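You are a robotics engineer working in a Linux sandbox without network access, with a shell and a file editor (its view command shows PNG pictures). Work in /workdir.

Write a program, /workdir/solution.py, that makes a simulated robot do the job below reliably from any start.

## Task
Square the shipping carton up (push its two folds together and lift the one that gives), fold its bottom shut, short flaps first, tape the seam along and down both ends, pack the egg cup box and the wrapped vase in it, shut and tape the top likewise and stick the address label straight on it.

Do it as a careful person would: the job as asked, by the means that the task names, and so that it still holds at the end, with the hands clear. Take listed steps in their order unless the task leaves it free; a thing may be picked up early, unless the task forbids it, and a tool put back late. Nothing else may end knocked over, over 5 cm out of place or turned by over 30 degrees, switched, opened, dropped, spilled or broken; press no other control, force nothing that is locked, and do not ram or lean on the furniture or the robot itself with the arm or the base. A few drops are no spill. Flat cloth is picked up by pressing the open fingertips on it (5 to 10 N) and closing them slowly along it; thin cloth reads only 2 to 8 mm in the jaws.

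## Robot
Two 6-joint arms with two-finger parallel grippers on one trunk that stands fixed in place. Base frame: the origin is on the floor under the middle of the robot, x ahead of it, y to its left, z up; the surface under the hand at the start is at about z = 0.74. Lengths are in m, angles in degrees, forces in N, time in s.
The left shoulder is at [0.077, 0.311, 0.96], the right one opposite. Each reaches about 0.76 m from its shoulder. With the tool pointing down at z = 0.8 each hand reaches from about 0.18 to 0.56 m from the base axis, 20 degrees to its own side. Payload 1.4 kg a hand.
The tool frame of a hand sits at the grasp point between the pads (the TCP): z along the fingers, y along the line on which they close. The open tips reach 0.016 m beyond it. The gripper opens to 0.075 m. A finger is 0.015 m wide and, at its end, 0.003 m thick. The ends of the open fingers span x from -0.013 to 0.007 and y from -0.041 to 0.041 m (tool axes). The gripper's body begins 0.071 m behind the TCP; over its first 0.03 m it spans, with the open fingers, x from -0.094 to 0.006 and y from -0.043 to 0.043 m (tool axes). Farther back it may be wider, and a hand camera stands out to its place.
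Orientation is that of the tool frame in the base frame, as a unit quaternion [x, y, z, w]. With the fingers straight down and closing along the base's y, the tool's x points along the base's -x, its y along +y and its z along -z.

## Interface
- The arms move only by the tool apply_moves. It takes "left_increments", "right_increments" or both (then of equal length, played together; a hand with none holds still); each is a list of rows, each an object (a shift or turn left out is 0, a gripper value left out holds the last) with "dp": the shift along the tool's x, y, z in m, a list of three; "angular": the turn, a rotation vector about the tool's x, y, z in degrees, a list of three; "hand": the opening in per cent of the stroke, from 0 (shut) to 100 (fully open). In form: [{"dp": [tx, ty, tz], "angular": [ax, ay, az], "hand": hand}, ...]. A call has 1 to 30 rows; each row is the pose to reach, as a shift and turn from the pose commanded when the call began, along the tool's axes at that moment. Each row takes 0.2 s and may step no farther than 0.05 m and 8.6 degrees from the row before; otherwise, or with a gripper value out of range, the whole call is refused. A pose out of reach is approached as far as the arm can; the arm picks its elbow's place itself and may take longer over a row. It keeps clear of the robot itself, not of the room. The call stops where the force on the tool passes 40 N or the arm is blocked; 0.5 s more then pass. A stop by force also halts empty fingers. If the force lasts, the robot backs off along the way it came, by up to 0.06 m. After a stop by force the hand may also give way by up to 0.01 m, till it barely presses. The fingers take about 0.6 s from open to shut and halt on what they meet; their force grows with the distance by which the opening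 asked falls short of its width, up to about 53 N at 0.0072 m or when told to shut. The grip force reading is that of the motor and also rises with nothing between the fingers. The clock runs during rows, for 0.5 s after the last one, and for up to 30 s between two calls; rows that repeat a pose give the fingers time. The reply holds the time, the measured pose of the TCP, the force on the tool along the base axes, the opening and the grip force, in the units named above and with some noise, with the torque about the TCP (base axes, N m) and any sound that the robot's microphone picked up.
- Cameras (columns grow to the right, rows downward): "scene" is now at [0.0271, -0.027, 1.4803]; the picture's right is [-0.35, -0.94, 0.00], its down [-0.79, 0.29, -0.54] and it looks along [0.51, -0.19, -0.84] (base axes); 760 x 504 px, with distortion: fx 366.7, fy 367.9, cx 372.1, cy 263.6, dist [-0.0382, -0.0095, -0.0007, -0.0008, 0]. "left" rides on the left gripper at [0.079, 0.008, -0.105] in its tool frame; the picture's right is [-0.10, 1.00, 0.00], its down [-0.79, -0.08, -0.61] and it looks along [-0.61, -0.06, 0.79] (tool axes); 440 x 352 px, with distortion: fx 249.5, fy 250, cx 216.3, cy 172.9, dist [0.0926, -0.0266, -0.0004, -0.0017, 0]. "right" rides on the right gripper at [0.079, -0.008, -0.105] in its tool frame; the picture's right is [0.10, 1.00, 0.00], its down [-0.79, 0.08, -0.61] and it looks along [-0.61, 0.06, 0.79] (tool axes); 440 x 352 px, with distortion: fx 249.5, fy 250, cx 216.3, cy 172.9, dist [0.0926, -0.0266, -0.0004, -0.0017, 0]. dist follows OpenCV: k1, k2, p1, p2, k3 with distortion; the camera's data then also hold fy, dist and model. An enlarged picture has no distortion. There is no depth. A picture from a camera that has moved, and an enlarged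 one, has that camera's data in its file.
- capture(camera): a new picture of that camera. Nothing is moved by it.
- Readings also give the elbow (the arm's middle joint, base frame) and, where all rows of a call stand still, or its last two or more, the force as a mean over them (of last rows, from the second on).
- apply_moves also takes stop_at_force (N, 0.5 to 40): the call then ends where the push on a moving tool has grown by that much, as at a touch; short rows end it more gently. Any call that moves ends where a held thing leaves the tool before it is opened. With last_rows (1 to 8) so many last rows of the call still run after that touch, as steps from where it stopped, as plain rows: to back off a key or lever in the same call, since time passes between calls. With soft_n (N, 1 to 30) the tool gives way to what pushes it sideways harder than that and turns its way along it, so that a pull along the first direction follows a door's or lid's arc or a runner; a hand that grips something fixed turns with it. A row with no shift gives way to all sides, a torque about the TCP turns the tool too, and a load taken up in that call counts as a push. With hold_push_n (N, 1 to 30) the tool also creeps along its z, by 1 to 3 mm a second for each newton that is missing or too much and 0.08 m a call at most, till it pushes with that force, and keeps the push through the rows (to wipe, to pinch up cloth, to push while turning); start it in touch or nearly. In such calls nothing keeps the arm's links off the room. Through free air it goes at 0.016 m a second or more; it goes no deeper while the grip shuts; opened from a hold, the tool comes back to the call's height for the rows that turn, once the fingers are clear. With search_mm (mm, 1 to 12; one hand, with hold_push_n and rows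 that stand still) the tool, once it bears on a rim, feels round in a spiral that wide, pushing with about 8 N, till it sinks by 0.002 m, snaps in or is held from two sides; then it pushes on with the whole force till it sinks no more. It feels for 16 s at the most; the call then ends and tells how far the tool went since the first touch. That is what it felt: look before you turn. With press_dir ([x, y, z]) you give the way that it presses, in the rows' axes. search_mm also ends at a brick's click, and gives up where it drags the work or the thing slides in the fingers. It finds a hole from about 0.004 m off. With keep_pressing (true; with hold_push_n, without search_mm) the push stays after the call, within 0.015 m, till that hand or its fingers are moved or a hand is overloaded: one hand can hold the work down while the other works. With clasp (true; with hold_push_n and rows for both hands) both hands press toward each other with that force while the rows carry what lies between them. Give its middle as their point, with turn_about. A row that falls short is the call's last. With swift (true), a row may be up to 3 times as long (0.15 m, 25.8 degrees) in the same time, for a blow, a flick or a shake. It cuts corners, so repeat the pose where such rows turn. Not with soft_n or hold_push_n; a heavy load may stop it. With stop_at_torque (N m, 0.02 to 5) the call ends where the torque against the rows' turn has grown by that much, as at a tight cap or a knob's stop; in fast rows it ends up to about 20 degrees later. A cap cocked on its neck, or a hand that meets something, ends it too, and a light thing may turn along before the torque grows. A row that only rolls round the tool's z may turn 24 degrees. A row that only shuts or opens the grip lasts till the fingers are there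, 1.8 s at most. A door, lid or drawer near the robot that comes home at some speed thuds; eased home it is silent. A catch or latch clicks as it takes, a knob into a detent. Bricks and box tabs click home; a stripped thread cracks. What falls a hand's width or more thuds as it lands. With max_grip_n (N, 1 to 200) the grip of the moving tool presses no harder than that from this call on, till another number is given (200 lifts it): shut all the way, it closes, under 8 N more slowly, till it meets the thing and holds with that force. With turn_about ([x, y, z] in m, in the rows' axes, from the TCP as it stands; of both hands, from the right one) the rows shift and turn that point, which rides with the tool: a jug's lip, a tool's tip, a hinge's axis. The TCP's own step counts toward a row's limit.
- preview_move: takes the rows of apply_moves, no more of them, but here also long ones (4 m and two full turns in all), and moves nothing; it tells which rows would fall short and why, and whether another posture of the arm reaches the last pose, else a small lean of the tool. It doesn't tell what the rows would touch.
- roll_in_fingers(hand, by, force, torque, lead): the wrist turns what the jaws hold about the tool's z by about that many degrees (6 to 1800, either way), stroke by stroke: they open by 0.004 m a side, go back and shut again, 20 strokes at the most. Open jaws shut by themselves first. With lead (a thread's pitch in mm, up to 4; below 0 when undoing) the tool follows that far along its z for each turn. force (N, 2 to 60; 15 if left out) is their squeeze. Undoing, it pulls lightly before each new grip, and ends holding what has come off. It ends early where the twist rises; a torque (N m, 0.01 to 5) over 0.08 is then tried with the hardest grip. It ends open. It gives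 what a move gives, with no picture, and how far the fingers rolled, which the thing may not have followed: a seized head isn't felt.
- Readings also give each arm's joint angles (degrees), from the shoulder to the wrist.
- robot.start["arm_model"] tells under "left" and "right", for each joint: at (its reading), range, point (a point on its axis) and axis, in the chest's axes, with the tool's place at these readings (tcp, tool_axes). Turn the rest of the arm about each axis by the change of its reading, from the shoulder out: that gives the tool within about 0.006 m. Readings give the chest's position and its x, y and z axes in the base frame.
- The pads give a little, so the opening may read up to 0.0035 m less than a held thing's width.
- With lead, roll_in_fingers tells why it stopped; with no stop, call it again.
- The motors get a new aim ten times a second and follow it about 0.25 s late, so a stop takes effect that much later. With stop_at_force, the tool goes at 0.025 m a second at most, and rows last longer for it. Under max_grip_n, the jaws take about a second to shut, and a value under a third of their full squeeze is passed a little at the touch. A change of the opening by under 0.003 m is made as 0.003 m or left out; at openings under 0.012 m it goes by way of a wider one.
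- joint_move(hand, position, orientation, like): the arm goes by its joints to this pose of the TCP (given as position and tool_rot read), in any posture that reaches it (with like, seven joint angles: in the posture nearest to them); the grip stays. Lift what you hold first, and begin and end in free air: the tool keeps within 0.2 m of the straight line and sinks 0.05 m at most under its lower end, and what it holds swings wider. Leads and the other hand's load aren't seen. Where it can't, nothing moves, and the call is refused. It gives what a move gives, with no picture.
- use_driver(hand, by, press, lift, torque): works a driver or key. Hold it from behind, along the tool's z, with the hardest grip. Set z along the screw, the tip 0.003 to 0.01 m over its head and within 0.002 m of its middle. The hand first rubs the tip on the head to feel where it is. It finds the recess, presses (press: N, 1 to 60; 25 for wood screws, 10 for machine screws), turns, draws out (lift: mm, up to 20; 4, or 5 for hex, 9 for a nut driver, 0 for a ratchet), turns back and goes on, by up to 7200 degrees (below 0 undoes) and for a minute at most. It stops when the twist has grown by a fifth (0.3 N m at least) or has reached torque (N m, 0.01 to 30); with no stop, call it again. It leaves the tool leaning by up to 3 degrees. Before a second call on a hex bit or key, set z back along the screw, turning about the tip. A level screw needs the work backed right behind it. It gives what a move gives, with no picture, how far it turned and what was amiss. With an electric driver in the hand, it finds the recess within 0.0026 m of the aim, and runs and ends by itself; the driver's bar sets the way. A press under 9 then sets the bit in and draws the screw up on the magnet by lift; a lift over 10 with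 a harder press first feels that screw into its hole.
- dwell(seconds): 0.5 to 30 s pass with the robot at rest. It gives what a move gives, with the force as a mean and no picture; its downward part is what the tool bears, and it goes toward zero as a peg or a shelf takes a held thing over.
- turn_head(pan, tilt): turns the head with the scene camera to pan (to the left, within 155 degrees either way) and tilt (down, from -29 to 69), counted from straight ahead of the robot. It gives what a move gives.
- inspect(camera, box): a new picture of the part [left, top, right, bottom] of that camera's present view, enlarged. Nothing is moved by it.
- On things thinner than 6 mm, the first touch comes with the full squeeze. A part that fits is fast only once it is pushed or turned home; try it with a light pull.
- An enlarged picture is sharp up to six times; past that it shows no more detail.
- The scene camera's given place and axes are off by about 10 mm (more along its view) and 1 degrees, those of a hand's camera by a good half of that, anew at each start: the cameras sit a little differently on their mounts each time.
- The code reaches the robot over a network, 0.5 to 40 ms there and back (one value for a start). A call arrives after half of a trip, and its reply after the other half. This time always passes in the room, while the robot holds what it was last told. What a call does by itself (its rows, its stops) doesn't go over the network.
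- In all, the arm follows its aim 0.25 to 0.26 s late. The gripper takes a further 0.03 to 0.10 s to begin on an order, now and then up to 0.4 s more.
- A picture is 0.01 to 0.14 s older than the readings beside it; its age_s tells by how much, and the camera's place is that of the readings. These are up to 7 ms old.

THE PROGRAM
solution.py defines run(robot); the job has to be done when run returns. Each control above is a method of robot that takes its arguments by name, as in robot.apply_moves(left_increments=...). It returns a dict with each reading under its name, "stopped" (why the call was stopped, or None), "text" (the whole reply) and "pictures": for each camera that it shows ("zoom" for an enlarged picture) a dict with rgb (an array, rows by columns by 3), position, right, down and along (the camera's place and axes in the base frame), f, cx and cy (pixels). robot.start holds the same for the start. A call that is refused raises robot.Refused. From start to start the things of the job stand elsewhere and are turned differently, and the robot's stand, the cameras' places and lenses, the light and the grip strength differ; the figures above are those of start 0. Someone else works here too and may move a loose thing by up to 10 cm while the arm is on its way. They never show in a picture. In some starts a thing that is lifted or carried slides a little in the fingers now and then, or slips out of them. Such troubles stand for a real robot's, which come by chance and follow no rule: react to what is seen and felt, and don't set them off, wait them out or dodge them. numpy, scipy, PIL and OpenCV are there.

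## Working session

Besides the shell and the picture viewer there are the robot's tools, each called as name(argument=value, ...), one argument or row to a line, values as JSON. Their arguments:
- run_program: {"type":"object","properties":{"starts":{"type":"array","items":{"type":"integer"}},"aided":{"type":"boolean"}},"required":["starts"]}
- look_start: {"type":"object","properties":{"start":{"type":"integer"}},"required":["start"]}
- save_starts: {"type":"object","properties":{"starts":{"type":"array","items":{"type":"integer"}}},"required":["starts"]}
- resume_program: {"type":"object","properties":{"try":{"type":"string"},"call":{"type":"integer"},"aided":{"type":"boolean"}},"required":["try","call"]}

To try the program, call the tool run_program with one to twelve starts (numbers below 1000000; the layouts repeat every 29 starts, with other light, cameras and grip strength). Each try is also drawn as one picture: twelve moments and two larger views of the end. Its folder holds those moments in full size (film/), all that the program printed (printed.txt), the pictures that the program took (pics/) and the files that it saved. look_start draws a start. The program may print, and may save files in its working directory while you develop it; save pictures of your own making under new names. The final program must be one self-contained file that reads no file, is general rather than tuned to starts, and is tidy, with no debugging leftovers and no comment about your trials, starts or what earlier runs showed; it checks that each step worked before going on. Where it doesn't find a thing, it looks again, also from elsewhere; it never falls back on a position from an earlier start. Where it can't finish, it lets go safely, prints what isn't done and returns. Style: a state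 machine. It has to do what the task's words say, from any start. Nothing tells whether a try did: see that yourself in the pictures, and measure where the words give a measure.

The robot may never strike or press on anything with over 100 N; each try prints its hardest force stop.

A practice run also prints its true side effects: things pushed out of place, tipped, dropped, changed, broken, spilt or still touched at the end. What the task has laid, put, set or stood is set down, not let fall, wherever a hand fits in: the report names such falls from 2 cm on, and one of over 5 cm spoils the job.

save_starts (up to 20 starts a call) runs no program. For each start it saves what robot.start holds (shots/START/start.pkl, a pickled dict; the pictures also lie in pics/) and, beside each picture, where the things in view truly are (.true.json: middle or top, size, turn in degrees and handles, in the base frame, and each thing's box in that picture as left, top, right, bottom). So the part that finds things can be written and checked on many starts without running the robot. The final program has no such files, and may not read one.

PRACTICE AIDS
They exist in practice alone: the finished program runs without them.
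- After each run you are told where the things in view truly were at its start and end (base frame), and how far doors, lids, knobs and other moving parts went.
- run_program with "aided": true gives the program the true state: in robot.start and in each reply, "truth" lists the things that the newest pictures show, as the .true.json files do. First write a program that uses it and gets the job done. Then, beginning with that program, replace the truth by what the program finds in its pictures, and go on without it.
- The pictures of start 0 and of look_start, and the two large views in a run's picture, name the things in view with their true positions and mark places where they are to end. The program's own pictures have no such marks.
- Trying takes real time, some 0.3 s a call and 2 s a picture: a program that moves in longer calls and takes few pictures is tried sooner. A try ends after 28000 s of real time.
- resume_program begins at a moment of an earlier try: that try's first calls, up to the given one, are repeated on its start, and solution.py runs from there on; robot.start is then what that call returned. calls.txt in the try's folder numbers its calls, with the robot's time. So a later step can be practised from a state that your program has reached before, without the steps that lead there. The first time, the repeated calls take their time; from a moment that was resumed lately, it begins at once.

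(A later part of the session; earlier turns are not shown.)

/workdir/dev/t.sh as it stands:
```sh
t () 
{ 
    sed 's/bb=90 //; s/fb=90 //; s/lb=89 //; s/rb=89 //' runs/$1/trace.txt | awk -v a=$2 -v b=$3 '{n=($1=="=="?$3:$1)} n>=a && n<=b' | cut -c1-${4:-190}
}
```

```bash
cd /workdir; . dev/t.sh; sed -n 113,180p runs/142_start3001/trace.txt | cut -c1-200; echo; sed -n 21,56p runs/142_start3005/trace.txt | cut -c1-200; echo; sed -n 220,256p runs/142_start3006/trace.txt | cut -c1-220
```

```text
== SQUARE 133
134 find_tube ([0.429, 0.263], -94) angle 2.0 
== DRAW_IN 134
136 find_flat ([0.426, 0.262], -93) angle 2 
== OPEN_UP 136
137 pop_open:1561 | l [0.425,0.277,0.796] d[-2,3,-4] r1 F[-2,0,-1] w0.0 | r [0.405,-0.104,0.817] d[-3,-1,-3] r1 F[-2,-2,0] w12.0
138 pop_open:1562 | l [0.424,0.274,0.758] d[-3,0,-2] r1 F[-1,1,1] w0.0 | r [0.399,-0.105,0.758] d[-9,-2,-2] r2 F[0,0,1] w12.0
139 pop_open:1563 | l [0.426,0.28,0.77] d[-1,0,-4] r0 F[2,0,-2] w0.0 | r [0.41,-0.096,0.777] d[3,2,-1] r1 F[0,0,0] w12.0
140 pop_open:1563 | l [0.425,0.28,0.773] d[-3,-1,-1] r1 F[0,1,-1] w0.0 | r [0.408,-0.098,0.777] d[0,0,-1] r0 F[-1,0,0] w12.0
141 pop_open:1564 | l [0.429,0.275,0.738] d[2,2,-2] r1 F[0,0,7] w0.0 | r [0.408,-0.104,0.738] d[0,-1,-2] r0 F[0,1,5] w12.0
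142 pop_open:1569 | r [0.407,-0.105,0.738] d[-1,0,0] r1 F[-2,0,3] w32.7
143 pop_open:1570 | l [0.429,0.274,0.739] d[1,-4,-1] r1 F[0,4,7] w0.0 | r [0.41,-0.062,0.77] d[0,3,-1] r0 F[2,-3,-2] w32.5
144 pop_open:1572 | l [0.428,0.269,0.741] d[1,-8,1] r1 F[2,17,5] w0.0 | r [0.408,-0.042,0.813] d[-2,13,11] r4 F[-1,-21,8] w31.7
145 pop_open:1573 | l [0.428,0.272,0.74] d[1,-5,0] r1 F[-1,4,5] w0.0 | r [0.414,0.008,0.868] d[2,30,20] r8 F[-2,-4,3] w32.7
146 pop_open:1575 | l [0.428,0.274,0.739] d[1,-3,-1] r1 F[-1,2,6] w0.0 | r [0.414,0.007,0.866] d[1,9,4] r2 F[-2,-6,3] w32.7
147 pop_open:1575 | l [0.428,0.275,0.739] d[1,-2,-1] r1 F[-1,0,6] w0.0 | r [0.415,0.023,0.874] d[1,3,0] r1 F[-3,-5,4] w32.7
148 pop_open:1575 | l [0.428,0.276,0.738] d[1,-1,-2] r0 F[0,1,7] w0.0 | r [0.417,0.05,0.883] d[2,6,2] r1 F[-2,-4,3] w32.7
149 pop_open:1575 | l [0.428,0.277,0.738] d[0,0,-2] r0 F[0,0,7] w0.0 | r [0.418,0.075,0.886] d[2,6,2] r1 F[-2,-4,3] w32.9
150 pop_open:1575 | l [0.427,0.277,0.738] d[0,0,-2] r1 F[-1,-2,7] w0.0 | r [0.42,0.1,0.885] d[2,7,2] r2 F[-1,-4,2] w32.9
151 pop_open:1575 | l [0.428,0.277,0.738] d[1,0,-2] r1 F[4,2,6] w0.0 | r [0.421,0.125,0.879] d[2,8,2] r2 F[-1,-4,2] w32.9
152 pop_open:1578 | l [0.429,0.276,0.739] d[2,-1,-1] r1 F[2,1,6] w0.0 | r [0.416,0.003,0.866] d[3,0,1] r1 F[1,0,1] w32.9
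153 pop_open:1582 | l [0.429,0.329,0.78] d[-1,3,-3] r1 F[0,0,-2] w0.0 | r [0.402,-0.04,0.9] d[-4,-1,-7] r1 F[-1,0,-2] w32.9
154 pop_open:1584 | l [0.43,0.323,0.864] d[0,-3,1] r1 F[-1,0,-1] w0.0 | r [0.406,-0.052,0.943] d[1,2,-4] r0 F[0,-1,0] w32.9
155 pop_open:1586 | l [0.328,0.358,1.003] d[-2,-2,3] r0 F[1,0,1] w0.0 | r [0.327,-0.36,1.001] d[-3,0,1] r1 F[1,0,1] w32.9
== SQUARE 155
156 find_tube ([0.428, 0.273], -94) angle 53.0 
157 shove:1596 | l [0.43,0.322,0.84] d[-2,-1,0] r0 F[-2,0,0] w74.9
158 shove:1597 | l [0.422,0.293,0.752] d[-7,0,0] r1 F[0,0,0] w74.9
159 shove:1598 | l [0.436,0.302,0.766] d[6,1,0] r1 F[-1,-1,1] w74.9
160 shove:1598 | l [0.432,0.301,0.765] d[2,0,0] r0 F[-2,0,1] w74.9
161 shove:1599 | l [0.427,0.268,0.751] d[-1,-2,-1] r1 F[2,1,0] w74.9
162 shove:1599 | l [0.427,0.247,0.753] d[-1,-1,1] r0 F[2,2,0] w74.9
163 shove:1599 | l [0.428,0.211,0.754] d[0,0,2] r0 F[2,2,0] w74.9
164 shove:1599 | l [0.43,0.167,0.755] d[2,0,3] r1 F[2,1,0] w74.9
165 shove:1599 | l [0.429,0.122,0.754] d[1,0,2] r0 F[1,2,1] w74.9
166 shove:1600 | l [0.434,0.174,0.798] d[5,-1,-2] r1 F[0,0,-1] w74.9
167 shove:1601 | l [0.331,0.359,1.004] d[1,-1,4] r2 F[0,0,1] w74.9
168 find_tube ([0.427, 0.131], -89) angle 33.0 
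169 set_square:1623 | l [0.421,0.175,0.791] d[-6,2,-9] r2 F[1,1,0] w0.0 | r [0.427,-0.222,0.878] d[-6,0,-5] r2 F[-1,1,0] w13.9
170 set_square:1624 | l [0.42,0.146,0.75] d[-7,0,-5] r2 F[-2,1,1] w0.0 | r [0.43,-0.22,0.833] d[-4,2,0] r1 F[0,0,1] w13.9
171 set_square:1625 | l [0.422,0.155,0.766] d[5,0,2] r1 F[0,1,-1] w0.0 | r [0.435,-0.238,0.839] d[5,-1,2] r1 F[0,0,0] w13.9
172 set_square:1625 | l [0.416,0.155,0.763] d[-1,0,-1] r0 F[-1,0,-2] w0.0 | r [0.432,-0.237,0.837] d[2,0,0] r1 F[3,-4,3] w13.9
173 set_square:1626 | l [0.427,0.146,0.742] d[0,3,2] r1 F[-3,3,13] w0.0
174 set_square:1627 | r [0.439,-0.163,0.834] d[7,-8,21] r3 F[-1,-7,10] w13.9
175 set_square:1628 | r [0.417,0.008,0.838] d[-12,-6,-18] r3 F[-3,-2,1] w42.8
176 set_square:1629 | l [0.43,0.277,0.77] d[5,4,0] r2 F[0,0,-1] w0.0 | r [0.418,0.032,0.811] d[-11,-17,-19] r5 F[-2,-3,0] w46.0
177 set_square:1631 | r [0.388,0.001,0.76] d[-41,-47,-70] r16 F[-1,1,1] w45.8
178 recover:2365 | l [0.416,0.284,0.778] d[0,-1,0] r0 F[0,-1,0] w0.0 | r [0.387,-0.002,0.776] d[0,-1,1] r0 F[-1,0,0] w45.8
179 recover:2370 | r [0.387,-0.001,0.777] d[0,0,1] r0 F[-1,-1,1] w61.0
180 recover:2370 | l [0.4,0.311,0.804] d[0,1,-1] r0 F[0,-1,-2] w0.0
181 recover:2370 | r [0.385,-0.005,0.817] d[0,1,-4] r0 F[0,0,-1] w60.8
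182 recover:2370 | l [0.393,0.322,0.891] d[2,2,-2] r1 F[0,0,0] w0.0
183 recover:2370 | r [0.385,-0.007,0.912] d[1,2,-4] r0 F[-1,-1,0] w60.8
184 recover:2370 | l [0.393,0.322,0.971] d[2,1,-2] r1 F[0,0,0] w0.0
185 recover:2370 | r [0.387,-0.006,0.996] d[3,2,1] r1 F[-2,-2,-2] w60.8
186 recover:2370 | l [0.328,0.358,1.003] d[-2,-2,3] r1 F[1,1,0] w0.0 | r [0.324,-0.356,1.0] d[-6,4,0] r2 F[0,0,1] w60.8
!! the right hand is held off its way
== SQUARE 186
187 find_tube ([0.409, 0.147], -87) angle 17.0 
== DRAW_IN 187
198 recover:2365 | l [0.327,0.361,1.001] d[0,0,0] r0 F[-1,0,0] w0.0 | r [0.33,-0.357,1.003] d[0,1,0] r0 F[0,0,1] w60.8
199 recover:2370 | r [0.33,-0.357,1.003] d[0,1,0] r0 F[0,0,0] w74.9
200 recover:2370 | l [0.309,0.365,1.042] d[2,1,2] r1 F[1,-1,-2] w0.0
201 recover:2370 | r [0.312,-0.361,1.042] d[2,0,1] r1 F[0,0,-1] w74.9
202 recover:2370 | l [0.327,0.359,0.995] d[-3,-1,-5] r1 F[0,0,0] w0.0 | r [0.325,-0.36,0.995] d[-5,0,-5] r1 F[0,-1,1] w74.9
!! the flat carton is not to be seen
== DRAW_IN 202
213 recover:2365 | l [0.329,0.36,0.995] d[0,0,0] r0 F[-1,0,0] w0.0 | r [0.327,-0.361,0.996] d[0,-1,0] r0 F[0,-1,1] w74.9

== CLEAR 37
38 seek:1372 | l [0.212,0.559,0.995] d[2,-1,-5] r1 F[0,-1,-1] w0.0
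40 find_item ([0.468, 0.147], 3) 
41 seek:1372 | l [0.212,0.559,0.995] d[2,-1,-5] r1 F[0,-2,0] w0.0
43 find_item ([0.626, 0.174], 82) 
44 take_hold:1393 | l [0.448,0.143,0.87] d[0,-3,-1] r0 F[-2,0,0] w75.0
45 item_under  None
46 seek:1372 | l [0.211,0.556,1.002] d[1,-4,2] r0 F[0,1,2] w75.0
48 find_item ([0.468, 0.147], 3) 
49 take_hold:1398 | l [0.444,0.146,0.869] d[-5,0,-2] r0 F[-2,1,0] w75.0
50 take_hold:1407 | l [0.461,0.15,0.803] d[-7,4,-3] r1 F[-2,0,1] w75.0
51 take_hold:1408 | l [0.475,0.146,0.826] d[6,-1,4] r1 F[-3,1,0] w75.0
52 take_hold:1408 | l [0.472,0.146,0.824] d[4,-1,2] r1 F[-1,0,1] w75.0
53 take_hold:1408 | l [0.467,0.147,0.821] d[-1,0,-1] r0 F[0,0,0] w75.0
54 take_hold:1409 | l [0.468,0.144,0.76] d[-1,-2,-1] r0 F[1,0,1] w75.0
55 take_hold:1412 | l [0.469,0.144,0.76] d[1,-3,-1] r0 F[1,0,0] w68.0
56 take_hold:1413 | l [0.466,0.147,0.774] d[-2,0,-3] r0 F[1,-1,1] w68.0
57 take_hold:1413 | l [0.466,0.147,0.775] d[-2,1,-2] r0 F[0,0,-1] w68.0
58 take_hold:1413 | l [0.469,0.147,0.778] d[1,0,1] r0 F[-1,0,0] w68.0
59 take_hold:1415 | l [0.469,0.148,0.778] d[1,1,1] r0 F[0,0,0] w54.0
60 lift:1425 | l [0.448,0.149,0.864] d[-1,4,-7] r1 F[0,0,-3] w54.0
61 set_down:1453 | l [0.302,0.579,0.844] d[-8,-1,-7] r1 F[1,3,-2] w54.0
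62 set_down:1455 | l [0.31,0.579,0.792] d[0,-1,6] r0 F[1,0,-2] w54.0
63 set_down:1457 | l [0.313,0.583,0.761] d[3,3,0] r1 F[1,1,2] w54.0
64 set_down:1458 | l [0.312,0.583,0.778] d[2,3,1] r1 F[0,0,0] w74.8
65 set_down:1459 | l [0.3,0.57,0.871] d[5,3,0] r1 F[0,0,0] w74.8
66 item_under ([0.99, 0.828], 91) 
67 recover:2365 | l [0.298,0.568,0.886] d[-2,-2,0] r1 F[1,0,1] w74.8 | r [0.211,-0.564,1.0] d[0,1,0] r0 F[0,1,0] w0.0
68 recover:2370 | l [0.298,0.568,0.886] d[-2,-2,0] r1 F[0,0,0] w74.8
69 recover:2370 | l [0.301,0.57,0.928] d[1,0,-4] r0 F[0,0,-1] w74.8
70 recover:2370 | r [0.202,-0.55,1.04] d[2,-2,1] r1 F[0,0,-2] w0.0
71 recover:2370 | l [0.305,0.575,1.009] d[6,5,-2] r2 F[-2,-2,-1] w74.8
72 recover:2370 | l [0.325,0.361,1.001] d[-5,1,1] r1 F[1,1,1] w74.8 | r [0.331,-0.359,1.004] d[1,1,4] r1 F[2,0,1] w0.0
!! the egg cup box is not where it was laid
== CLEAR 72
73 seek:1372 | l [0.209,0.559,0.995] d[-1,-1,-5] r1 F[-1,-2,-2] w74.8

== REACH_GUN 237
238 look_at_gun:2506 | r [0.208,-0.558,0.997] d[-2,2,-3] r1 F[-1,2,-1] w0.0
240 measure_gun ([0.657, -0.399], -107) 
240 find_gun ([0.657, -0.399], -107) 
241 look_at_gun:2511 | r [0.329,-0.36,1.003] d[-1,0,3] r1 F[1,0,1] w0.0
== TAKE_GUN 241
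242 lift_gun:1974 | r [0.597,-0.481,0.829] d[-2,0,-3] r1 F[-3,1,0] w75.0
243 measure_gun ([0.659, -0.403], -108) 
244 lift_gun:1976 | r [0.624,-0.491,0.763] d[-4,-2,0] r1 F[-4,2,1] w75.0
245 lift_gun:1977 | r [0.65,-0.499,0.801] d[2,-2,3] r1 F[-4,2,1] w75.0
246 lift_gun:1977 | r [0.65,-0.496,0.8] d[2,1,2] r0 F[-3,2,1] w75.0
247 lift_gun:1978 | r [0.629,-0.488,0.746] d[-4,3,-3] r1 F[-4,2,1] w75.0
248 lift_gun:1978 | r [0.634,-0.491,0.75] d[1,0,1] r0 F[-3,2,1] w75.0
249 lift_gun:1978 | r [0.645,-0.496,0.75] d[2,-1,2] r1 F[-4,2,0] w75.0
250 lift_gun:1978 | r [0.642,-0.495,0.749] d[-1,-1,0] r0 F[-3,1,0] w75.0
251 lift_gun:1979 | r [0.651,-0.499,0.745] d[-1,-2,3] r0 F[-5,2,2] w75.0
252 lift_gun:1980 | r [0.656,-0.5,0.745] d[4,-4,4] r1 F[1,-1,6] w41.4
253 lift_gun:1982 | r [0.663,-0.504,0.77] d[3,-4,4] r1 F[2,-2,5] w35.6
254 lift_gun:1989 | r [0.645,-0.495,0.824] d[-3,2,-13] r1 F[4,-2,-4] w21.8
255 lift_gun:1995 | r [0.605,-0.483,0.902] d[-2,1,-15] r2 F[1,-1,-4] w21.8
256 lift_gun:1996 | r [0.594,-0.401,1.043] d[0,0,0] r0 F[3,-1,1] w0.0 ~ thud
257 recover:2365 | l [0.326,0.359,1.001] d[0,0,0] r0 F[0,0,0] w0.0 | r [0.596,-0.399,1.048] d[2,1,5] r2 F[1,0,0] w0.0
258 recover:2370 | l [0.307,0.361,1.042] d[0,-1,2] r1 F[-1,0,-1] w0.0
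259 recover:2370 | r [0.566,-0.406,1.072] d[2,-1,1] r1 F[3,-2,2] w0.0
260 recover:2370 | l [0.33,0.362,0.999] d[0,2,-1] r1 F[0,1,2] w0.0 | r [0.331,-0.361,1.002] d[1,-1,2] r1 F[1,-1,1] w0.0
!! the move was stopped: stopped in row 7 (right hand): the held thing left the tool; the commanded pose is now the measured one
== REACH_GUN 262
263 look_at_gun:2506 | r [0.208,-0.559,0.995] d[-2,1,-5] r1 F[0,1,-1] w0.0
265 measure_gun  None
268 measure_gun  None
271 measure_gun  None
274 recover:2365 | l [0.33,0.361,0.998] d[0,0,0] r0 F[1,1,1] w0.0 | r [0.209,-0.559,0.996] d[1,1,0] r0 F[-1,0,0] w0.0
275 recover:2370 | l [0.312,0.363,1.037] d[2,-1,1] r1 F[-1,0,-2] w0.0
276 recover:2370 | r [0.201,-0.544,1.037] d[3,-1,2] r1 F[0,0,-2] w0.0
277 recover:2370 | l [0.33,0.361,0.998] d[0,1,-2] r1 F[0,1,1] w0.0 | r [0.33,-0.358,0.999] d[0,2,-1] r1 F[0,1,0] w0.0
!! the tape gun is not to be seen
== REACH_GUN 277
```

```bash
cd /workdir; cat dev/src/40*.py; cat dev/off.py; sed -n 1,200p dev/src/55*.py
```

```text
# -------------------------------------------------------------------------------------- vision

Colour = collections.namedtuple("Colour", "hue hue_range saturation value")
BROWN = Colour(34, 13, 0.25, 0.1)
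PINK = Colour(352, 14, 0.2, 0.5)
MINT = Colour(112, 42, 0.055, 0.6)
RED = Colour(0, 16, 0.4, 0.3)
VIVID_RED = Colour(4, 16, 0.62, 0.4)
CLIPPED = 247

Fit = collections.namedtuple("Fit", "values fill spill")
Blob = collections.namedtuple("Blob", "centre yaw length width")


def ramp(values):
    return np.clip(values, -1, 1).astype(np.float32)


def disc(radius):
    return cv2.getStructuringElement(cv2.MORPH_ELLIPSE, (2 * int(radius) + 1,) * 2)


def table_grey(rgb):
    """The colour of the bare table in a picture that mostly shows it."""
    pixels = cv2.blur(rgb, (5, 5)).reshape(-1, 3).astype(float)
    high, low = pixels.max(1), pixels.min(1)
    plain = (high - low < 0.2 * high) & (high > 60)
    plain &= high > 0.55 * np.percentile(high[plain], 70)
    tint = np.median(pixels[plain & (high <= max(CLIPPED, np.percentile(high[plain], 10)))], axis=0)
    return tint * np.median(high[plain]) / tint.max()


class Picture:
    """An undistorted picture with the place of its camera, in colours relative to the table's."""

    def __init__(self, shot, grey, arm=None):
        self.shape, self.arm, self.reading = shot["rgb"].shape[:2], arm, arm and arm.reading
        self.lens = np.array([[shot["f"], 0, shot["cx"]], [0, shot["f"], shot["cy"]], [0, 0, 1]])
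        self.given = shot["position"], np.column_stack([shot[name] for name in ("right", "down", "along")])
        self.place(np.zeros(6))
        smooth = cv2.GaussianBlur((shot["rgb"] / grey).astype(np.float32), (0, 0), 0.9)
        self.hue, self.saturation, self.value = cv2.split(cv2.cvtColor(smooth, cv2.COLOR_RGB2HSV))
        red, green, _ = cv2.split(cv2.blur(shot["rgb"], (3, 3)).astype(np.float32))
        self.glare, self.blush = (np.maximum(red, green) > CLIPPED) & (self.saturation < 0.3), red - green
        self.hidden = np.zeros(self.shape, bool)
        if arm:
            self.hidden = cv2.dilate(((self.black() > 0) & (self.value < 0.45)).astype(np.uint8), disc(2)) > 0

    def place(self, mount):
        """Correct the camera's given pose by its arm's errors and by a shift and turn on its mount."""
        position, axes = self.given
        if self.arm:
            true_position, true_axes = self.arm.true_pose(self.reading)
            turn = true_axes @ self.arm.read_pose(self.reading[1])[1].T
            position, axes = true_position + turn @ (position - self.reading[0]), turn @ axes
        self.position = position + axes @ mount[:3]
        self.matrix = self.lens @ (axes @ turned(mount[3:])).T

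    def project(self, points):
        pixels = (np.asarray(points) - self.position) @ self.matrix.T
        return pixels[..., :2] / np.maximum(pixels[..., 2:], 0.02)

    def on_plane(self, pixels, z):
        rays = np.insert(np.asarray(pixels, float), 2, 1, axis=-1) @ np.linalg.inv(self.matrix).T
        return self.position + rays * (z - self.position[2]) / np.minimum(rays[..., 2:], -1e-3)

    def scale(self, point):
        """Pixels per metre at this point."""
        return self.lens[0, 0] / max((point - self.position) @ self.matrix[2], 0.02)

    def table_scale(self):
        return self.scale(self.on_plane(np.array(self.shape[::-1]) / 2, TABLE))

    def sample(self, image, points):
        pixels = self.project(points).astype(np.float32).reshape(1, -1, 2)
        values = cv2.remap(image, pixels, None, cv2.INTER_LINEAR)
        return values.reshape(np.shape(points)[:-1])

    def outline(self, parts):
        """The mask of a shape made of convex parts, each given by its corners."""
        mask = np.zeros(self.shape, np.uint8)
        for part in parts:
            corners = np.clip(self.project(part) * 16, -2e5, 2e5).round().astype(np.int32)
            cv2.fillConvexPoly(mask, cv2.convexHull(corners), 1, shift=4)
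        return mask

    def hide(self, links):
        """Mark what these rods (end, end, radius) stand before."""
        mask = np.zeros(self.shape, np.uint8)
        for start, end, radius in links:
            for point in np.linspace(start, end, 12):
                if (point - self.position) @ self.matrix[2] > 0.1:
                    cv2.circle(mask, self.project(point).astype(int), int(radius * self.scale(point)), 1, -1)
        self.hidden |= mask > 0

    def borrow(self, matrix, mask):
        """A mask from another picture taken at the same place, as it lies in this one."""
        mapping = self.matrix @ np.linalg.inv(matrix)
        return cv2.warpPerspective(mask.astype(np.uint8), mapping, self.shape[::-1]) > 0

    def coloured(self, colour):
        """From 1 where the colour surely is to -1 where it surely is not; 0 where unseen."""
        off = np.abs(wrap(self.hue - colour.hue))
        score = ramp(np.minimum.reduce([3 - 3 * off / colour.hue_range,
                                        2 * self.saturation / colour.saturation - 2,
                                        5 * self.value / colour.value - 5]))
        score[self.black() > 0] = -0.3
        score[self.hidden] = 0
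        return score

    def black(self):
        return ramp(np.minimum((0.62 - self.value) / 0.1, (0.12 - self.saturation * self.value) / 0.04))

    def dazzled(self):
        """Where the glare is too wide to come from one of the small things."""
        radius = 0.03 * self.table_scale()
        core = cv2.distanceTransform(self.glare.astype(np.uint8), cv2.DIST_L2, 3) > radius
        return self.glare & (cv2.distanceTransform((~core).astype(np.uint8), cv2.DIST_L2, 3) < 1.5 * radius)

    def white(self):
        score = ramp(np.minimum((self.value - 1.24) / 0.1, (0.2 - self.saturation) / 0.08))
        score[self.glare] = np.maximum(score[self.glare], 0.5)
        score[self.hidden | self.dazzled()] = 0
        return score

    def blobs(self, mask, z):
        """The patches of a mask as rectangles on the level z."""
        outlines, _ = cv2.findContours(mask.astype(np.uint8), cv2.RETR_EXTERNAL, cv2.CHAIN_APPROX_NONE)
        for outline in (outline for outline in outlines if len(outline) > 20):
            points = self.on_plane(outline[:, 0], z)[:, :2].astype(np.float32)
            centre, sides, yaw = cv2.minAreaRect(points)
            yield Blob(at_height(centre, z), yaw + 90 * (sides[1] > sides[0]), max(sides), min(sides))

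    def fit(self, score, shape, start, spread, prior=20):
        """The values for which shape(*values) best covers the score map.

        A value that is one spread from its start costs as much as `prior` square millimetres
        of mismatch.  Also tells how well the shape is filled and how much colour lies round it.
        """
        start, spread = np.asarray(start, float), np.asarray(spread, float)
        scale = self.scale(np.vstack(shape(*start)).mean(0)) / 1000

        def cost(steps):
            covered = self.outline(shape(*(start + steps * spread)))
            return prior * steps @ steps - np.vdot(score, covered.astype(np.float32)) / scale ** 2

        steps = np.zeros(len(start))
        for size in (1.0, -0.4, 0.15):
            simplex = steps + size * np.vstack([np.zeros(len(start)), np.eye(len(start))])
            steps = minimize(cost, steps, method="Nelder-Mead", options={
                "initial_simplex": simplex, "xatol": 0.02, "fatol": 3, "maxfev": 70 * len(start)}).x
        values = start + steps * spread
        inside = self.outline(shape(*values))
        around = cv2.dilate(inside, disc(12 * scale + 2)) > cv2.dilate(inside, disc(3 * scale + 1))
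        seen = score != 0
        return Fit(values, *((score[part] > 0).sum() / max((seen & part).sum(), 0.3 * part.sum(), 1)
                             for part in (inside > 0, around)))


def finger_offset(picture, arm):
    """By how many pixels the shut fingertips lie off their read place, or None if not seen."""
    def wedge(margin):
        return [[arm.at([x, y, z]) for z, xs, half in ((0.016 + margin, (-0.0035, 0.003), 0.003),
                                                       (-0.006, (-0.019, 0.004), 0.008))
                 for x in (xs[0] - margin, xs[1] + margin) for y in (-half - margin, half + margin)]]

    finger, surround = picture.outline(wedge(0)), picture.outline(wedge(0.005))
    behind = picture.outline([[arm.at([x, y, z]) for x in (-0.03, 0.012) for y in (-0.015, 0.015)
                               for z in (-0.006, -0.02)]])
    rim = surround * (1 - finger) * (1 - behind)
    left, top, width, height = cv2.boundingRect(surround)
    if not rim.any():
        return None
    pattern = (finger / finger.sum() - rim / rim.sum())[top:top + height, left:left + width]
    match = cv2.matchTemplate(picture.black(), pattern.astype(np.float32), cv2.TM_CCORR)
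    near = cv2.circle(np.zeros(match.shape, np.uint8), (left, top),
                      int((0.02 if picture.arm else 0.05) * picture.scale(arm.at(TIP))), 1, -1)
    _, best, _, place = cv2.minMaxLoc(match, near)
    return np.subtract(place, (left, top)) if best > 1.3 else None


"offline: rebuild the Picture of a call of a run"
import sys,glob,pickle; sys.path.insert(0,'/workdir/dev')
from prog import *
from harness import *
import exp
def load(run,ck=None):
    f=sorted(glob.glob(f'/workdir/runs/{ck or run}/ck*.state'))[-1]; k,n,T,job=exp.Loose(open(f,'rb')).load()
    return job,replies(f'/workdir/runs/{run}')
def pic(job,R,n,arm=None):
    for name,m,r in R:
        if m<=n and 'left_position' in r:
            for a in job.rig.arms: a.read(r)
        if m==n: shot=r['pictures']['zoom']
    arm=arm and getattr(job.rig,arm); cam=arm.name if arm else 'scene'
    p=Picture(shot,table_grey(shot['rgb']) if arm else (job.eyes.greys['scene'] if hasattr(job.eyes,'greys') else job.eyes.grey),arm); p.place(job.eyes.mounts[cam]); p.rgb=shot['rgb']
    if not arm: p.hide(l for a in job.rig.arms for l in a.links())
    return p
def show(p,score,shape=None,to='/workdir/tmp/c.png'):
    a=p.rgb[:,:,::-1].copy(); b=cv2.cvtColor(((score+1)*127).astype(np.uint8),cv2.COLOR_GRAY2BGR)
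    if shape is not None:
        c,_=cv2.findContours(p.outline(shape),cv2.RETR_EXTERNAL,cv2.CHAIN_APPROX_NONE)
        for i in(a,b): cv2.drawContours(i,c,-1,(0,255,0),1)
    im=np.hstack([a,b])
    if to: cv2.imwrite(to,im)
    return im
def surveyed(run):
    "job after a replayed survey"
    import os
    f=f'/workdir/tmp/sv_{run}.pkl'
    if not os.path.exists(f):
        job=Job(Replay(f'/workdir/runs/{run}')); job.step(); job.rig.robot=None; pickle.dump(job,open(f,'wb'))
    return pickle.load(open(f,'rb')),replies(f'/workdir/runs/{run}')
# ---------------------------------------------------------------------------- skills: squaring up

def drag_flat(rig, flat, to, turn):
    """Press two fingertips on the flat carton, slide its middle to `to` and turn it by `turn`."""
    def spot(arm, part):
        return flat.centre + part * (to - flat.centre) + 0.085 * arm.side * heading(90 + turn * (part - 0.5))

    def tips(part, up=0.0, press=0, pull=0.0):
        return {arm: Goal(spot(arm, part) + (0.011 + up) * Z, aim(yaw_of(spot(arm, 0.5) - arm.base), 62), 0,
                          press * (pull * unit(spot(arm, part + 0.1) - spot(arm, part)) - Z), TIP)
                for arm in rig.arms}

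    rig.fly(tips(0, 0.06))
    rig.move(tips(0, 0.02))
    rig.settle(*rig.arms)
    rig.move(tips(0), tips(0, 0, 7), speed=0.04)
    strokes = int(np.ceil(max(norm(to - flat.centre) / 0.04, abs(turn) / 15)))
    rig.track(*[tips(part, 0, 7, 0.35) for part in np.linspace(0, 1, strokes + 1)[1:]],
              tips(1, 0, 7, 0.2), speed=0.06, bearing=True)
    rig.relax()
    rig.move(tips(1), tips(1, 0.06), speed=0.08)
    rig.rest()


def upper_fold(low_fold, tube, angle):
    """Where the fold that gives is at this opening, given the one that stays on the table."""
    return low_fold + (LONG + 0.002 + 0.142 * cos(angle)) * tube.ex + (0.002 + 0.142 * sin(angle)) * Z


def diagonal(tube, angle, torque):
    """The push on the upper fold, toward the lower one, that opens the tube with this torque."""
    way = -unit(upper_fold(0, tube, angle))
    return way * torque / (SHORT * norm(np.cross(cos(angle) * tube.ex + sin(angle) * Z, way)))


def pop_open(rig, flat, hinge):
    """Push the two folds together, lift the one that gives, and bend the tube past square.

    The flat tube buckles only if each fold is touched at its hinge; that of the fold that gives is
    taken to be `hinge` high.  One right finger stands on the table and the other parts from it, up
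    a slope that meets the fold at that height.
    """
    left, right = rig.arms
    heel, width = np.array([0, 0.003, 0.016]), 0.012

    def edge(side):
        return np.array([0, side * (width / 2 + 0.0035), 0.016])

    def stop(point, pitch=54, push=(0, 0, 0)):
        return Goal(point, frame(cos(pitch) * flat.ex - sin(pitch) * Z, x=-flat.ey), 0, push, heel)

    def pusher(point, lean=16, angle=0, push=(0, 0, 0), side=-1):
        return Goal(point, rot(flat.ey, lean) @ aim(flat.yaw + 90, 87 - angle / 4), width, push, edge(side))

    def squeeze(angle, lean, push):
        backing = -0.9 * push * (1, 1, 0) - 8 * Z
        return {left: stop(low - 0.002 * flat.ex, np.interp(angle, (40, 95), (54, 33)), backing),
                right: pusher(upper_fold(low, flat, angle), lean, angle, push, 1)}

    def pressing(angle, lean, force):
        return squeeze(angle, lean, -force * unit(upper_fold(0, flat, angle)))

    def span():
        return norm(right.at(edge(1)) - left.at(heel))

    low, foot = flat.at(-0.011), flat.at(LONG + SHORT + 0.026)
    rig.fly({left: stop(low + 0.06 * Z), right: pusher(foot + 0.08 * Z)})
    rig.move({left: stop(low + 0.02 * Z), right: pusher(foot + 0.02 * Z)})
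    rig.settle(left, right)
    rig.move({left: stop(low), right: pusher(foot)},
             {left: stop(low, push=-8 * Z), right: pusher(foot, push=-4 * Z)}, speed=0.03)
    foot, low = right.at(edge(-1)), flat.at((left.at(heel) - flat.point) @ flat.ex)
    gap = (foot - low) @ flat.ex - LONG - SHORT - 0.005
    lean, width = atan2(hinge, gap), np.hypot(hinge, gap) - 0.003
    rig.move({right: pusher(foot, lean, push=-4 * Z)})
    rig.move(pressing(3, lean, 5), pressing(12, 20, 6), speed=0.04)
    if span() > LONG + SHORT - 0.015:
        rig.move(pressing(25, 27, 7), pressing(25, 27, 23), speed=0.05, turn=15)
        rig.move(pressing(31, 24, 17), pressing(38, 20, 12), pressing(48, 16, 9), speed=0.04)
    if span() < LONG + SHORT - 0.02 and right.position[2] > TABLE + 0.09:
        rig.track(*[squeeze(angle, 22 - angle / 7, diagonal(flat, angle, 0.42)) for angle in range(58, 110, 10)],
                  speed=0.08, bearing=True)
        rig.relax()
        rig.move(*[squeeze(angle, 10, diagonal(flat, angle, torque))
                   for angle, torque in ((90, 0.25), (75, 0.12), (60, 0))], speed=0.08)
    else:
        rig.move(pressing(20, 16, 5), pressing(7, 16, 4), pressing(7, 16, 0), speed=0.05)
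    rig.move({left: Goal(left.aimed() - 0.04 * flat.ex + 0.03 * Z),
              right: Goal(right.aimed() + 0.02 * flat.ex + 0.03 * Z)}, speed=0.06)
    rig.move({left: Goal(left.aimed() + 0.08 * Z, rot(flat.ey, 15) @ left.wanted[1]),
              right: Goal(right.aimed() + 0.015 * flat.ex + 0.04 * Z)})
    rig.rest()


def shove(rig, tube, to):
    """Push the lying tube along with the open fingers on its lower fold till it lies as `to` does."""
    arm = rig.left

    def fingers(place, along, up=0.012):
        return {arm: Goal(place.at(along, 0, up), aim(place.yaw, 60, 180), OPEN, at=TIP)}

    rig.fly(fingers(tube, -0.05, 0.1))
    rig.move(fingers(tube, -0.02))
    rig.settle(arm)
    rig.track(*[fingers(tube.toward(to, part), 0.003) for part in (0, 0.15, 0.4, 0.7, 1)], speed=0.07)
    rig.move(fingers(to, -0.05, 0.06))
    rig.rest(arm)


def set_square(rig, tube, hold):
    """Fold the tube over as far as it goes and hold it there, so that it springs back to square."""
    left, right = rig.arms
    edge, low = np.array([-0.003, 0.003, 0.016]), tube.at(-0.012)

    def stop(back=0.0, up=0.0, down=0):
        return Goal(low - back * tube.ex + up * Z, rot(tube.ey, -58) @ aim(tube.yaw + 90, 62), 0, -down * Z, edge)

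    def fork(angle, effort=1.0, off=0.0):
        """The open fingers astride the upper fold; they part as it widens."""
        inward = -cos(angle / 2) * tube.ex - sin(angle / 2) * Z
        steep = min(88, 42 + 1.5 * (angle - 100))
        way = -unit(upper_fold(0, tube, angle)) if angle < 100 else -cos(steep) * tube.ex - sin(steep) * Z
        torque = effort * min(0.45, 0.009 * max(angle - tube.angle, 0) + 0.05)
        push = way * torque / (SHORT * norm(np.cross(cos(angle) * tube.ex + sin(angle) * Z, way)))
        return Goal(upper_fold(low, tube, angle) + (0.025 * cos(angle / 2) - off) * inward,
                    rot(tube.ey, 90 - angle / 2) @ aim(tube.yaw + 90, 78), 0.05 * sin(angle / 2), push, TIP)

    before = fork(tube.angle, 0, 0.07)
    rig.fly({left: stop(0.03, 0.06), right: Goal(before.point + 0.05 * Z, before.axes, before.width, at=TIP)})
    rig.move({left: stop(0.003, 0.015), right: before})
    rig.settle(left, right)
    rig.move({left: stop()}, {left: stop(down=8)}, speed=0.03)
    rig.move({right: fork(tube.angle)}, speed=0.05)
    rig.move(*[{right: fork(angle)} for angle in np.linspace(tube.angle, 118, 8)[1:]], speed=0.06)
    rig.move({right: fork(126), left: stop(0.002, 0.004)}, {right: fork(132), left: stop(0.07, 0.01)},
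             {right: fork(137), left: stop(0.13, 0.03)}, speed=0.1)
    rig.go(right, push=-20 * Z - 1.5 * tube.ex, at=TIP)
    rig.wait(hold)
    rig.move(*[{right: fork(angle, effort)} for angle, effort in ((132, 0.6), (120, 0.3), (105, 0))],
             {right: fork(95, 0, 0.07)}, speed=0.08)
    rig.rest()


def stand_up(rig, tube, to):
    """Pinch the upper bottom flap and tip the tube onto its top flaps, to stand as `to` does."""
    arm = rig.right
    start = tube.at(LONG / 2 + SHORT * cos(tube.angle) + 0.018, -0.105)
    end = to.at(0.018, SHORT / 2 + 0.001)

    def tipped(angle, bend, up=0.0):
        turn = wrap(to.yaw - tube.yaw) * angle / 90
        point = start + (end - start) * angle / 90 + (0.269 * sin(32.1 + angle) + up) * Z
        return Goal(point, rot(-heading(tube.yaw + turn), angle + bend) @ aim(tube.yaw + turn + 135, 0, -90))

    pinch = tipped(0, 22, 0.006)
    rig.fly({arm: Goal(pinch.point - 0.06 * tube.ey + 0.06 * tube.ex + 0.058 * Z,
                       rot(-tube.ex, 12) @ pinch.axes, 0.045)})
    rig.go(arm, pinch.point - 0.045 * tube.ey + 0.03 * tube.ex + 0.013 * Z, rot(-tube.ex, 8) @ pinch.axes)
    rig.settle(arm)
    rig.move({arm: pinch}, speed=0.06)
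    rig.settle(arm)
    rig.jaws(arm, 0, force=25)
    check_pinched(arm)
    arm.carry(0.6)
    rig.move(*[{arm: tipped(angle, np.interp(angle, (0, 30, 75, 90), (22, 12, 12, 5)))}
               for angle in (10, 20, 30, 45, 60, 75, 90)], speed=0.08, turn=25)
    arm.carry()
    rig.move({arm: tipped(90, 0, -0.003)}, speed=0.04)
    rig.jaws(arm, 0.038)
    rig.go(arm, arm.aimed() - 0.07 * arm.wanted[1][:, 2])
    rig.rest(arm)


def check_pinched(arm):
    if not 0.0008 < arm.width < 0.012:
        raise Trouble(f"the {arm.name} fingers missed the flap")
```

```bash
cd /workdir; ls runs/142_start3006/pics | awk -F_ '$1>=262 && $1<=275' | head -30; ls runs/142_start3005/pics | awk -F_ '$1>=44 && $1<=67' | head; sed -n 1,140p dev/src/70*.py; sed -n 1,60p dev/harness.py
```

```text
273_zoom.json
273_zoom.png
275_zoom.json
275_zoom.png
044_zoom.json
044_zoom.png
046_zoom.json
046_zoom.png
047_zoom.json
047_zoom.png
049_zoom.json
049_zoom.png
050_zoom.json
050_zoom.png
# ------------------------------------------------------------------------------- skills: taping

def lower_tip(width):
    return np.array([0, -width / 2, 0.016])


def at_handle(gun, tilt):
    """The open hand across the gun's handle, its lower fingertip down by the table.

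    It leans a little toward the roll, which rises as the handle turns flat in the jaws.
    """
    point = gun.at(HeldGun.OUT, 0.016 + 0.014 * sin(tilt), 0.013 - 0.014 * cos(tilt))
    return Goal(point, frame(sin(tilt) * gun.ey - cos(tilt) * Z, x=-gun.ex) @ rot(Y, 3.5), OPEN,
                at=lower_tip(OPEN))


def handle_tilt(arm, gun):
    """The least tilt at which the hand reaches the handle, or None.

    Up to 35 degrees, the handle turns flat in the jaws when it is lifted.
    """
    for tilt in range(31, 36):
        goal = at_handle(gun, tilt)
        if arm.room(goal.point, goal.axes, goal.at) >= 5:
            return tilt
    return None


def check_gun(eyes, gun):
    """Make sure, with the camera of the hand above it, that the gun still lies there."""
    seen = eyes.measure_gun(gun, eyes.picture(eyes.rig.right))
    if not seen or not seen.near(gun, 0.025, 10):
        raise GunMoved("the tape gun is no longer there")


def draw_gun(rig, eyes, gun, goal, seat, shift, press, pull):
    """Press a fingertip on the gun and draw it along; the gun follows once the tip has gone by `seat`."""
    arm, way = rig.right, unit(shift)
    slant = Z - heading(yaw_of(goal.point - arm.base)) / 2

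    def tip(offset, up=0.0, pressing=0.0, pulling=0.0):
        push = pulling * pull * way - pressing * press * Z
        return {arm: Goal(goal.point + offset + up * slant, goal.axes, 0, push, TIP)}

    rig.fly(tip(0, 0.08))
    check_gun(eyes, gun)
    rig.move(tip(0, 0.025), speed=0.08)
    rig.settle(arm)
    rig.move(tip(0), tip(0, 0, 0.45), speed=0.04)
    end = seat + shift
    rig.move(tip(seat, 0, 0.85, 0.6), tip(seat + 0.1 * shift, 0, 1, 1), tip(end, 0, 1, 1),
             tip(end + 0.005 * way, 0, 0.45), speed=0.04)
    rig.move(tip(end), tip(end, 0.08), speed=0.08)
    rig.rest(arm)


def shove_gun(rig, eyes, gun, spot, shift):
    """Push on a spot on the gun's side with a fingertip."""
    arm, way = rig.right, unit(shift)

    def tip(*alongs, up=0.0, push=0.0):
        return {arm: arm.first_in_reach([Goal(spot + along * way + up * Z, aim(yaw_of(spot - arm.base), pitch, 90),
                                              0, push * way, TIP)
                                         for along in alongs for pitch in range(60, 24, -5)], room=8)}

    rig.fly(tip(-0.04, up=0.09))
    check_gun(eyes, gun)
    rig.move(tip(-0.022), speed=0.08)
    rig.settle(arm)
    rig.move(tip(0), tip(0.005, push=1.5), tip(*np.linspace(norm(shift), 0, 6), push=1.5), speed=0.04)
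    rig.move({arm: Goal(arm.aimed() - 0.02 * way)}, {arm: Goal(arm.aimed() - 0.05 * way + 0.09 * Z)}, speed=0.08)
    rig.rest(arm)


def gun_nearer(rig, eyes, gun, far):
    """Draw the gun nearer by its roll.

    A fingertip that gets no farther than the roll's knob would slip, so it is drawn aslant against the knob.
    """
    roll = Placed(*gun.point[:2], yaw_of(gun.point - rig.right.base))
    spots = (0.028, -0.03), (0.02, -0.03), (0.011, -0.024), (0.005, -0.024), (0, -0.024), (-0.004, -0.024)
    leans = [*((0, pitch) for pitch in range(50, 19, -5)), (-12, 22), (-12, 18)]
    goal = rig.right.first_in_reach([Goal(roll.at(*spot, Gun.TOP), aim(roll.yaw + turn, pitch, 90), at=TIP)
                                     for spot in spots for turn, pitch in leans], room=2)
    aslant = (goal.point - roll.point) @ roll.ex < 0.015
    way = -heading(roll.yaw - 40 * aslant)
    draw_gun(rig, eyes, gun, goal, 0.011 * roll.ey if aslant else 0.008 * way, far * way, 7, 3.5)


def gun_farther(rig, eyes, gun, shift, turn):
    """Push the gun away by its roll; pushed off its middle, it turns a little as it goes."""
    roll = Placed(*gun.point[:2], yaw_of(shift))
    across = (gun.at(*Gun.WEIGHT) - roll.point) @ roll.ey + np.clip(0.006 - turn / 1500, -0.005, 0.025)
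    spot = roll.at(-np.sqrt(Gun.RADIUS ** 2 - across ** 2), across, 0.04)
    shove_gun(rig, eyes, gun, spot, min(norm(shift), 0.07) * roll.ex)


def turn_gun(rig, eyes, gun, turn):
    """Turn the gun about its roll, pushing its handle or hooking it steeply; False if that is out of reach."""
    arm, turn = rig.right, np.clip(turn, -35, 35)
    if turn > 0:
        shove_gun(rig, eyes, gun, gun.at(0.13, 0.016, 0.021), np.radians(turn) * 0.11 * gun.ey)
        return True
    spot, way = gun.at(0.105, 0.041, 0.04), -heading(gun.yaw + 90 + turn / 2)
    for pitch in (60, 55, 50, 47):
        goal = Goal(spot, aim(yaw_of(spot - arm.base), pitch, 90), at=TIP)
        if arm.room(goal.point, goal.axes, TIP) >= 4:
            draw_gun(rig, eyes, gun, goal, 0.003 * way, np.radians(-turn) * 0.11 * way, 3.5, 1.2)
            return True
    return False


def coax_gun(rig, eyes, gun, feeder):
    """Make one stroke that brings the gun's handle nearer to being within reach."""
    outward = heading(yaw_of(gun.point - rig.right.base))
    askew = wrap(yaw_of(outward) - 105 - gun.yaw)
    if not -9 < askew < 15 and turn_gun(rig, eyes, gun, askew):
        return
    for far in np.arange(0.02, 0.065, 0.01):
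        short, beyond = (Gun(*(gun.point - (far + more) * outward)[:2], gun.yaw) for more in (-0.012, 0.01))
        if handle_tilt(rig.right, short) or feeder.gap(beyond) < 0.04 or feeder.hand_room(beyond) < 0.012:
            break
    gun_nearer(rig, eyes, gun, far)


def leave_handle(rig, gun):
    arm = rig.right
    point = np.maximum(arm.at(lower_tip(0.04)), (-1, -1, TABLE + 0.004))
    rig.move(*[{arm: Goal(point, width=width, at=lower_tip(width))} for width in (0.045, 0.055, 0.065, OPEN)],
             speed=0.03, max_grip_n=200)
    rig.move(*[{arm: Goal(arm.aimed() - back * gun.ey + up * Z)}
               for back, up in ((0.02, 0.012), (0.05, 0.085), (0.13, 0.18))], speed=0.1)
    rig.rest(arm)


def lift_gun(rig, eyes, gun, feeder):
    """Take the gun by its handle; if that does not turn flat, set it down nearer, where less tilt will do."""
    arm, tilt = rig.right, handle_tilt(rig.right, gun)
    goal, room = at_handle(gun, tilt), max(feeder.hand_room(gun) - 0.003, 0.011)

import re, pickle, json, numpy as np, cv2, os, glob
np.set_printoptions(precision=3,suppress=True,linewidth=170)
class Proxy:
    "counts calls, keeps the newest truth, records replies"
    def __init__(s,robot,n=0):
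        s.r=robot; s.n=n; s.truth={}; s.start=robot.start; s.Refused=robot.Refused; s.replay=getattr(robot,'replay',0) is True
        s.log=open('log.state','wb') if not s.replay else None; s.seen=set(); s.texts=open('texts.txt','w',buffering=1) if not s.replay else None; s.take('start',robot.start)
    def take(s,name,r):
        for t in r.get('truth') or []: s.truth[t['name']]=t
        for line in r.get('text','').splitlines():
            if 'leant' in line or 'out of reach' in line: print('  !',s.n,line[:200])
            if 'heard' in line and line.replace('rip','').strip(' ,')[-1]!=':': print('  ~',s.n,line[:120])
        if name in('apply_moves','joint_move') and not s.replay:
            for line in r.get('text','').splitlines():
                key=re.sub(r'[-0-9.,\[\] ]+','#',line)
                if key not in s.seen: s.seen.add(key); print(s.n,line[:300],file=s.texts)
        if s.log:
            k={a:b for a,b in r.items() if a not in('text','arm_model')}
            k['pictures']={c:dict(p,rgb=p['rgb'][::40,::40].copy(),shape=p['rgb'].shape) for c,p in (r.get('pictures') or {}).items()}
            pickle.dump((name,s.n,k),s.log); s.log.flush()
        s.last=r; return r
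    def __getattr__(s,name):
        def f(**k):
            s.n+=1
            return s.take(name,getattr(s.r,name)(**k))
        return f
def replies(folder):
    f=open(folder+'/log.state','rb'); out=[]; files=sorted(glob.glob(folder+'/pics/*_zoom.png'),key=lambda n:int(os.path.basename(n).split('_')[0]))
    while True:
        try: name,n,r=pickle.load(f)
        except EOFError: return out
        for c,p in r['pictures'].items():
            if c=='zoom' and name!='start':
                while files:
                    fn=files.pop(0); im=cv2.imread(fn)[:,:,::-1]
                    if im.shape==p['shape'] and np.abs(im[::40,::40].astype(int)-p['rgb']).mean()<1: p['rgb']=np.ascontiguousarray(im); p['file']=fn; break
                else: return out
            else: p['rgb']=np.zeros(p['shape'],np.uint8)
        r['text']=''; out.append((name,n,r))
class Replay:
    replay=True; Refused=KeyError
    def __init__(s,folder): s.all=replies(folder); s.start=s.last=s.all.pop(0)[2]
    def __getattr__(s,name):
        def f(**k):
            if name!='inspect' and s.all[0][0]=='inspect': return dict(s.last,stopped=None)
            while s.all[0][0]!=name: s.last=s.all.pop(0)[2]
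            r=s.all.pop(0)[2]
            if name!='inspect': s.last=r
            return r
        return f
```

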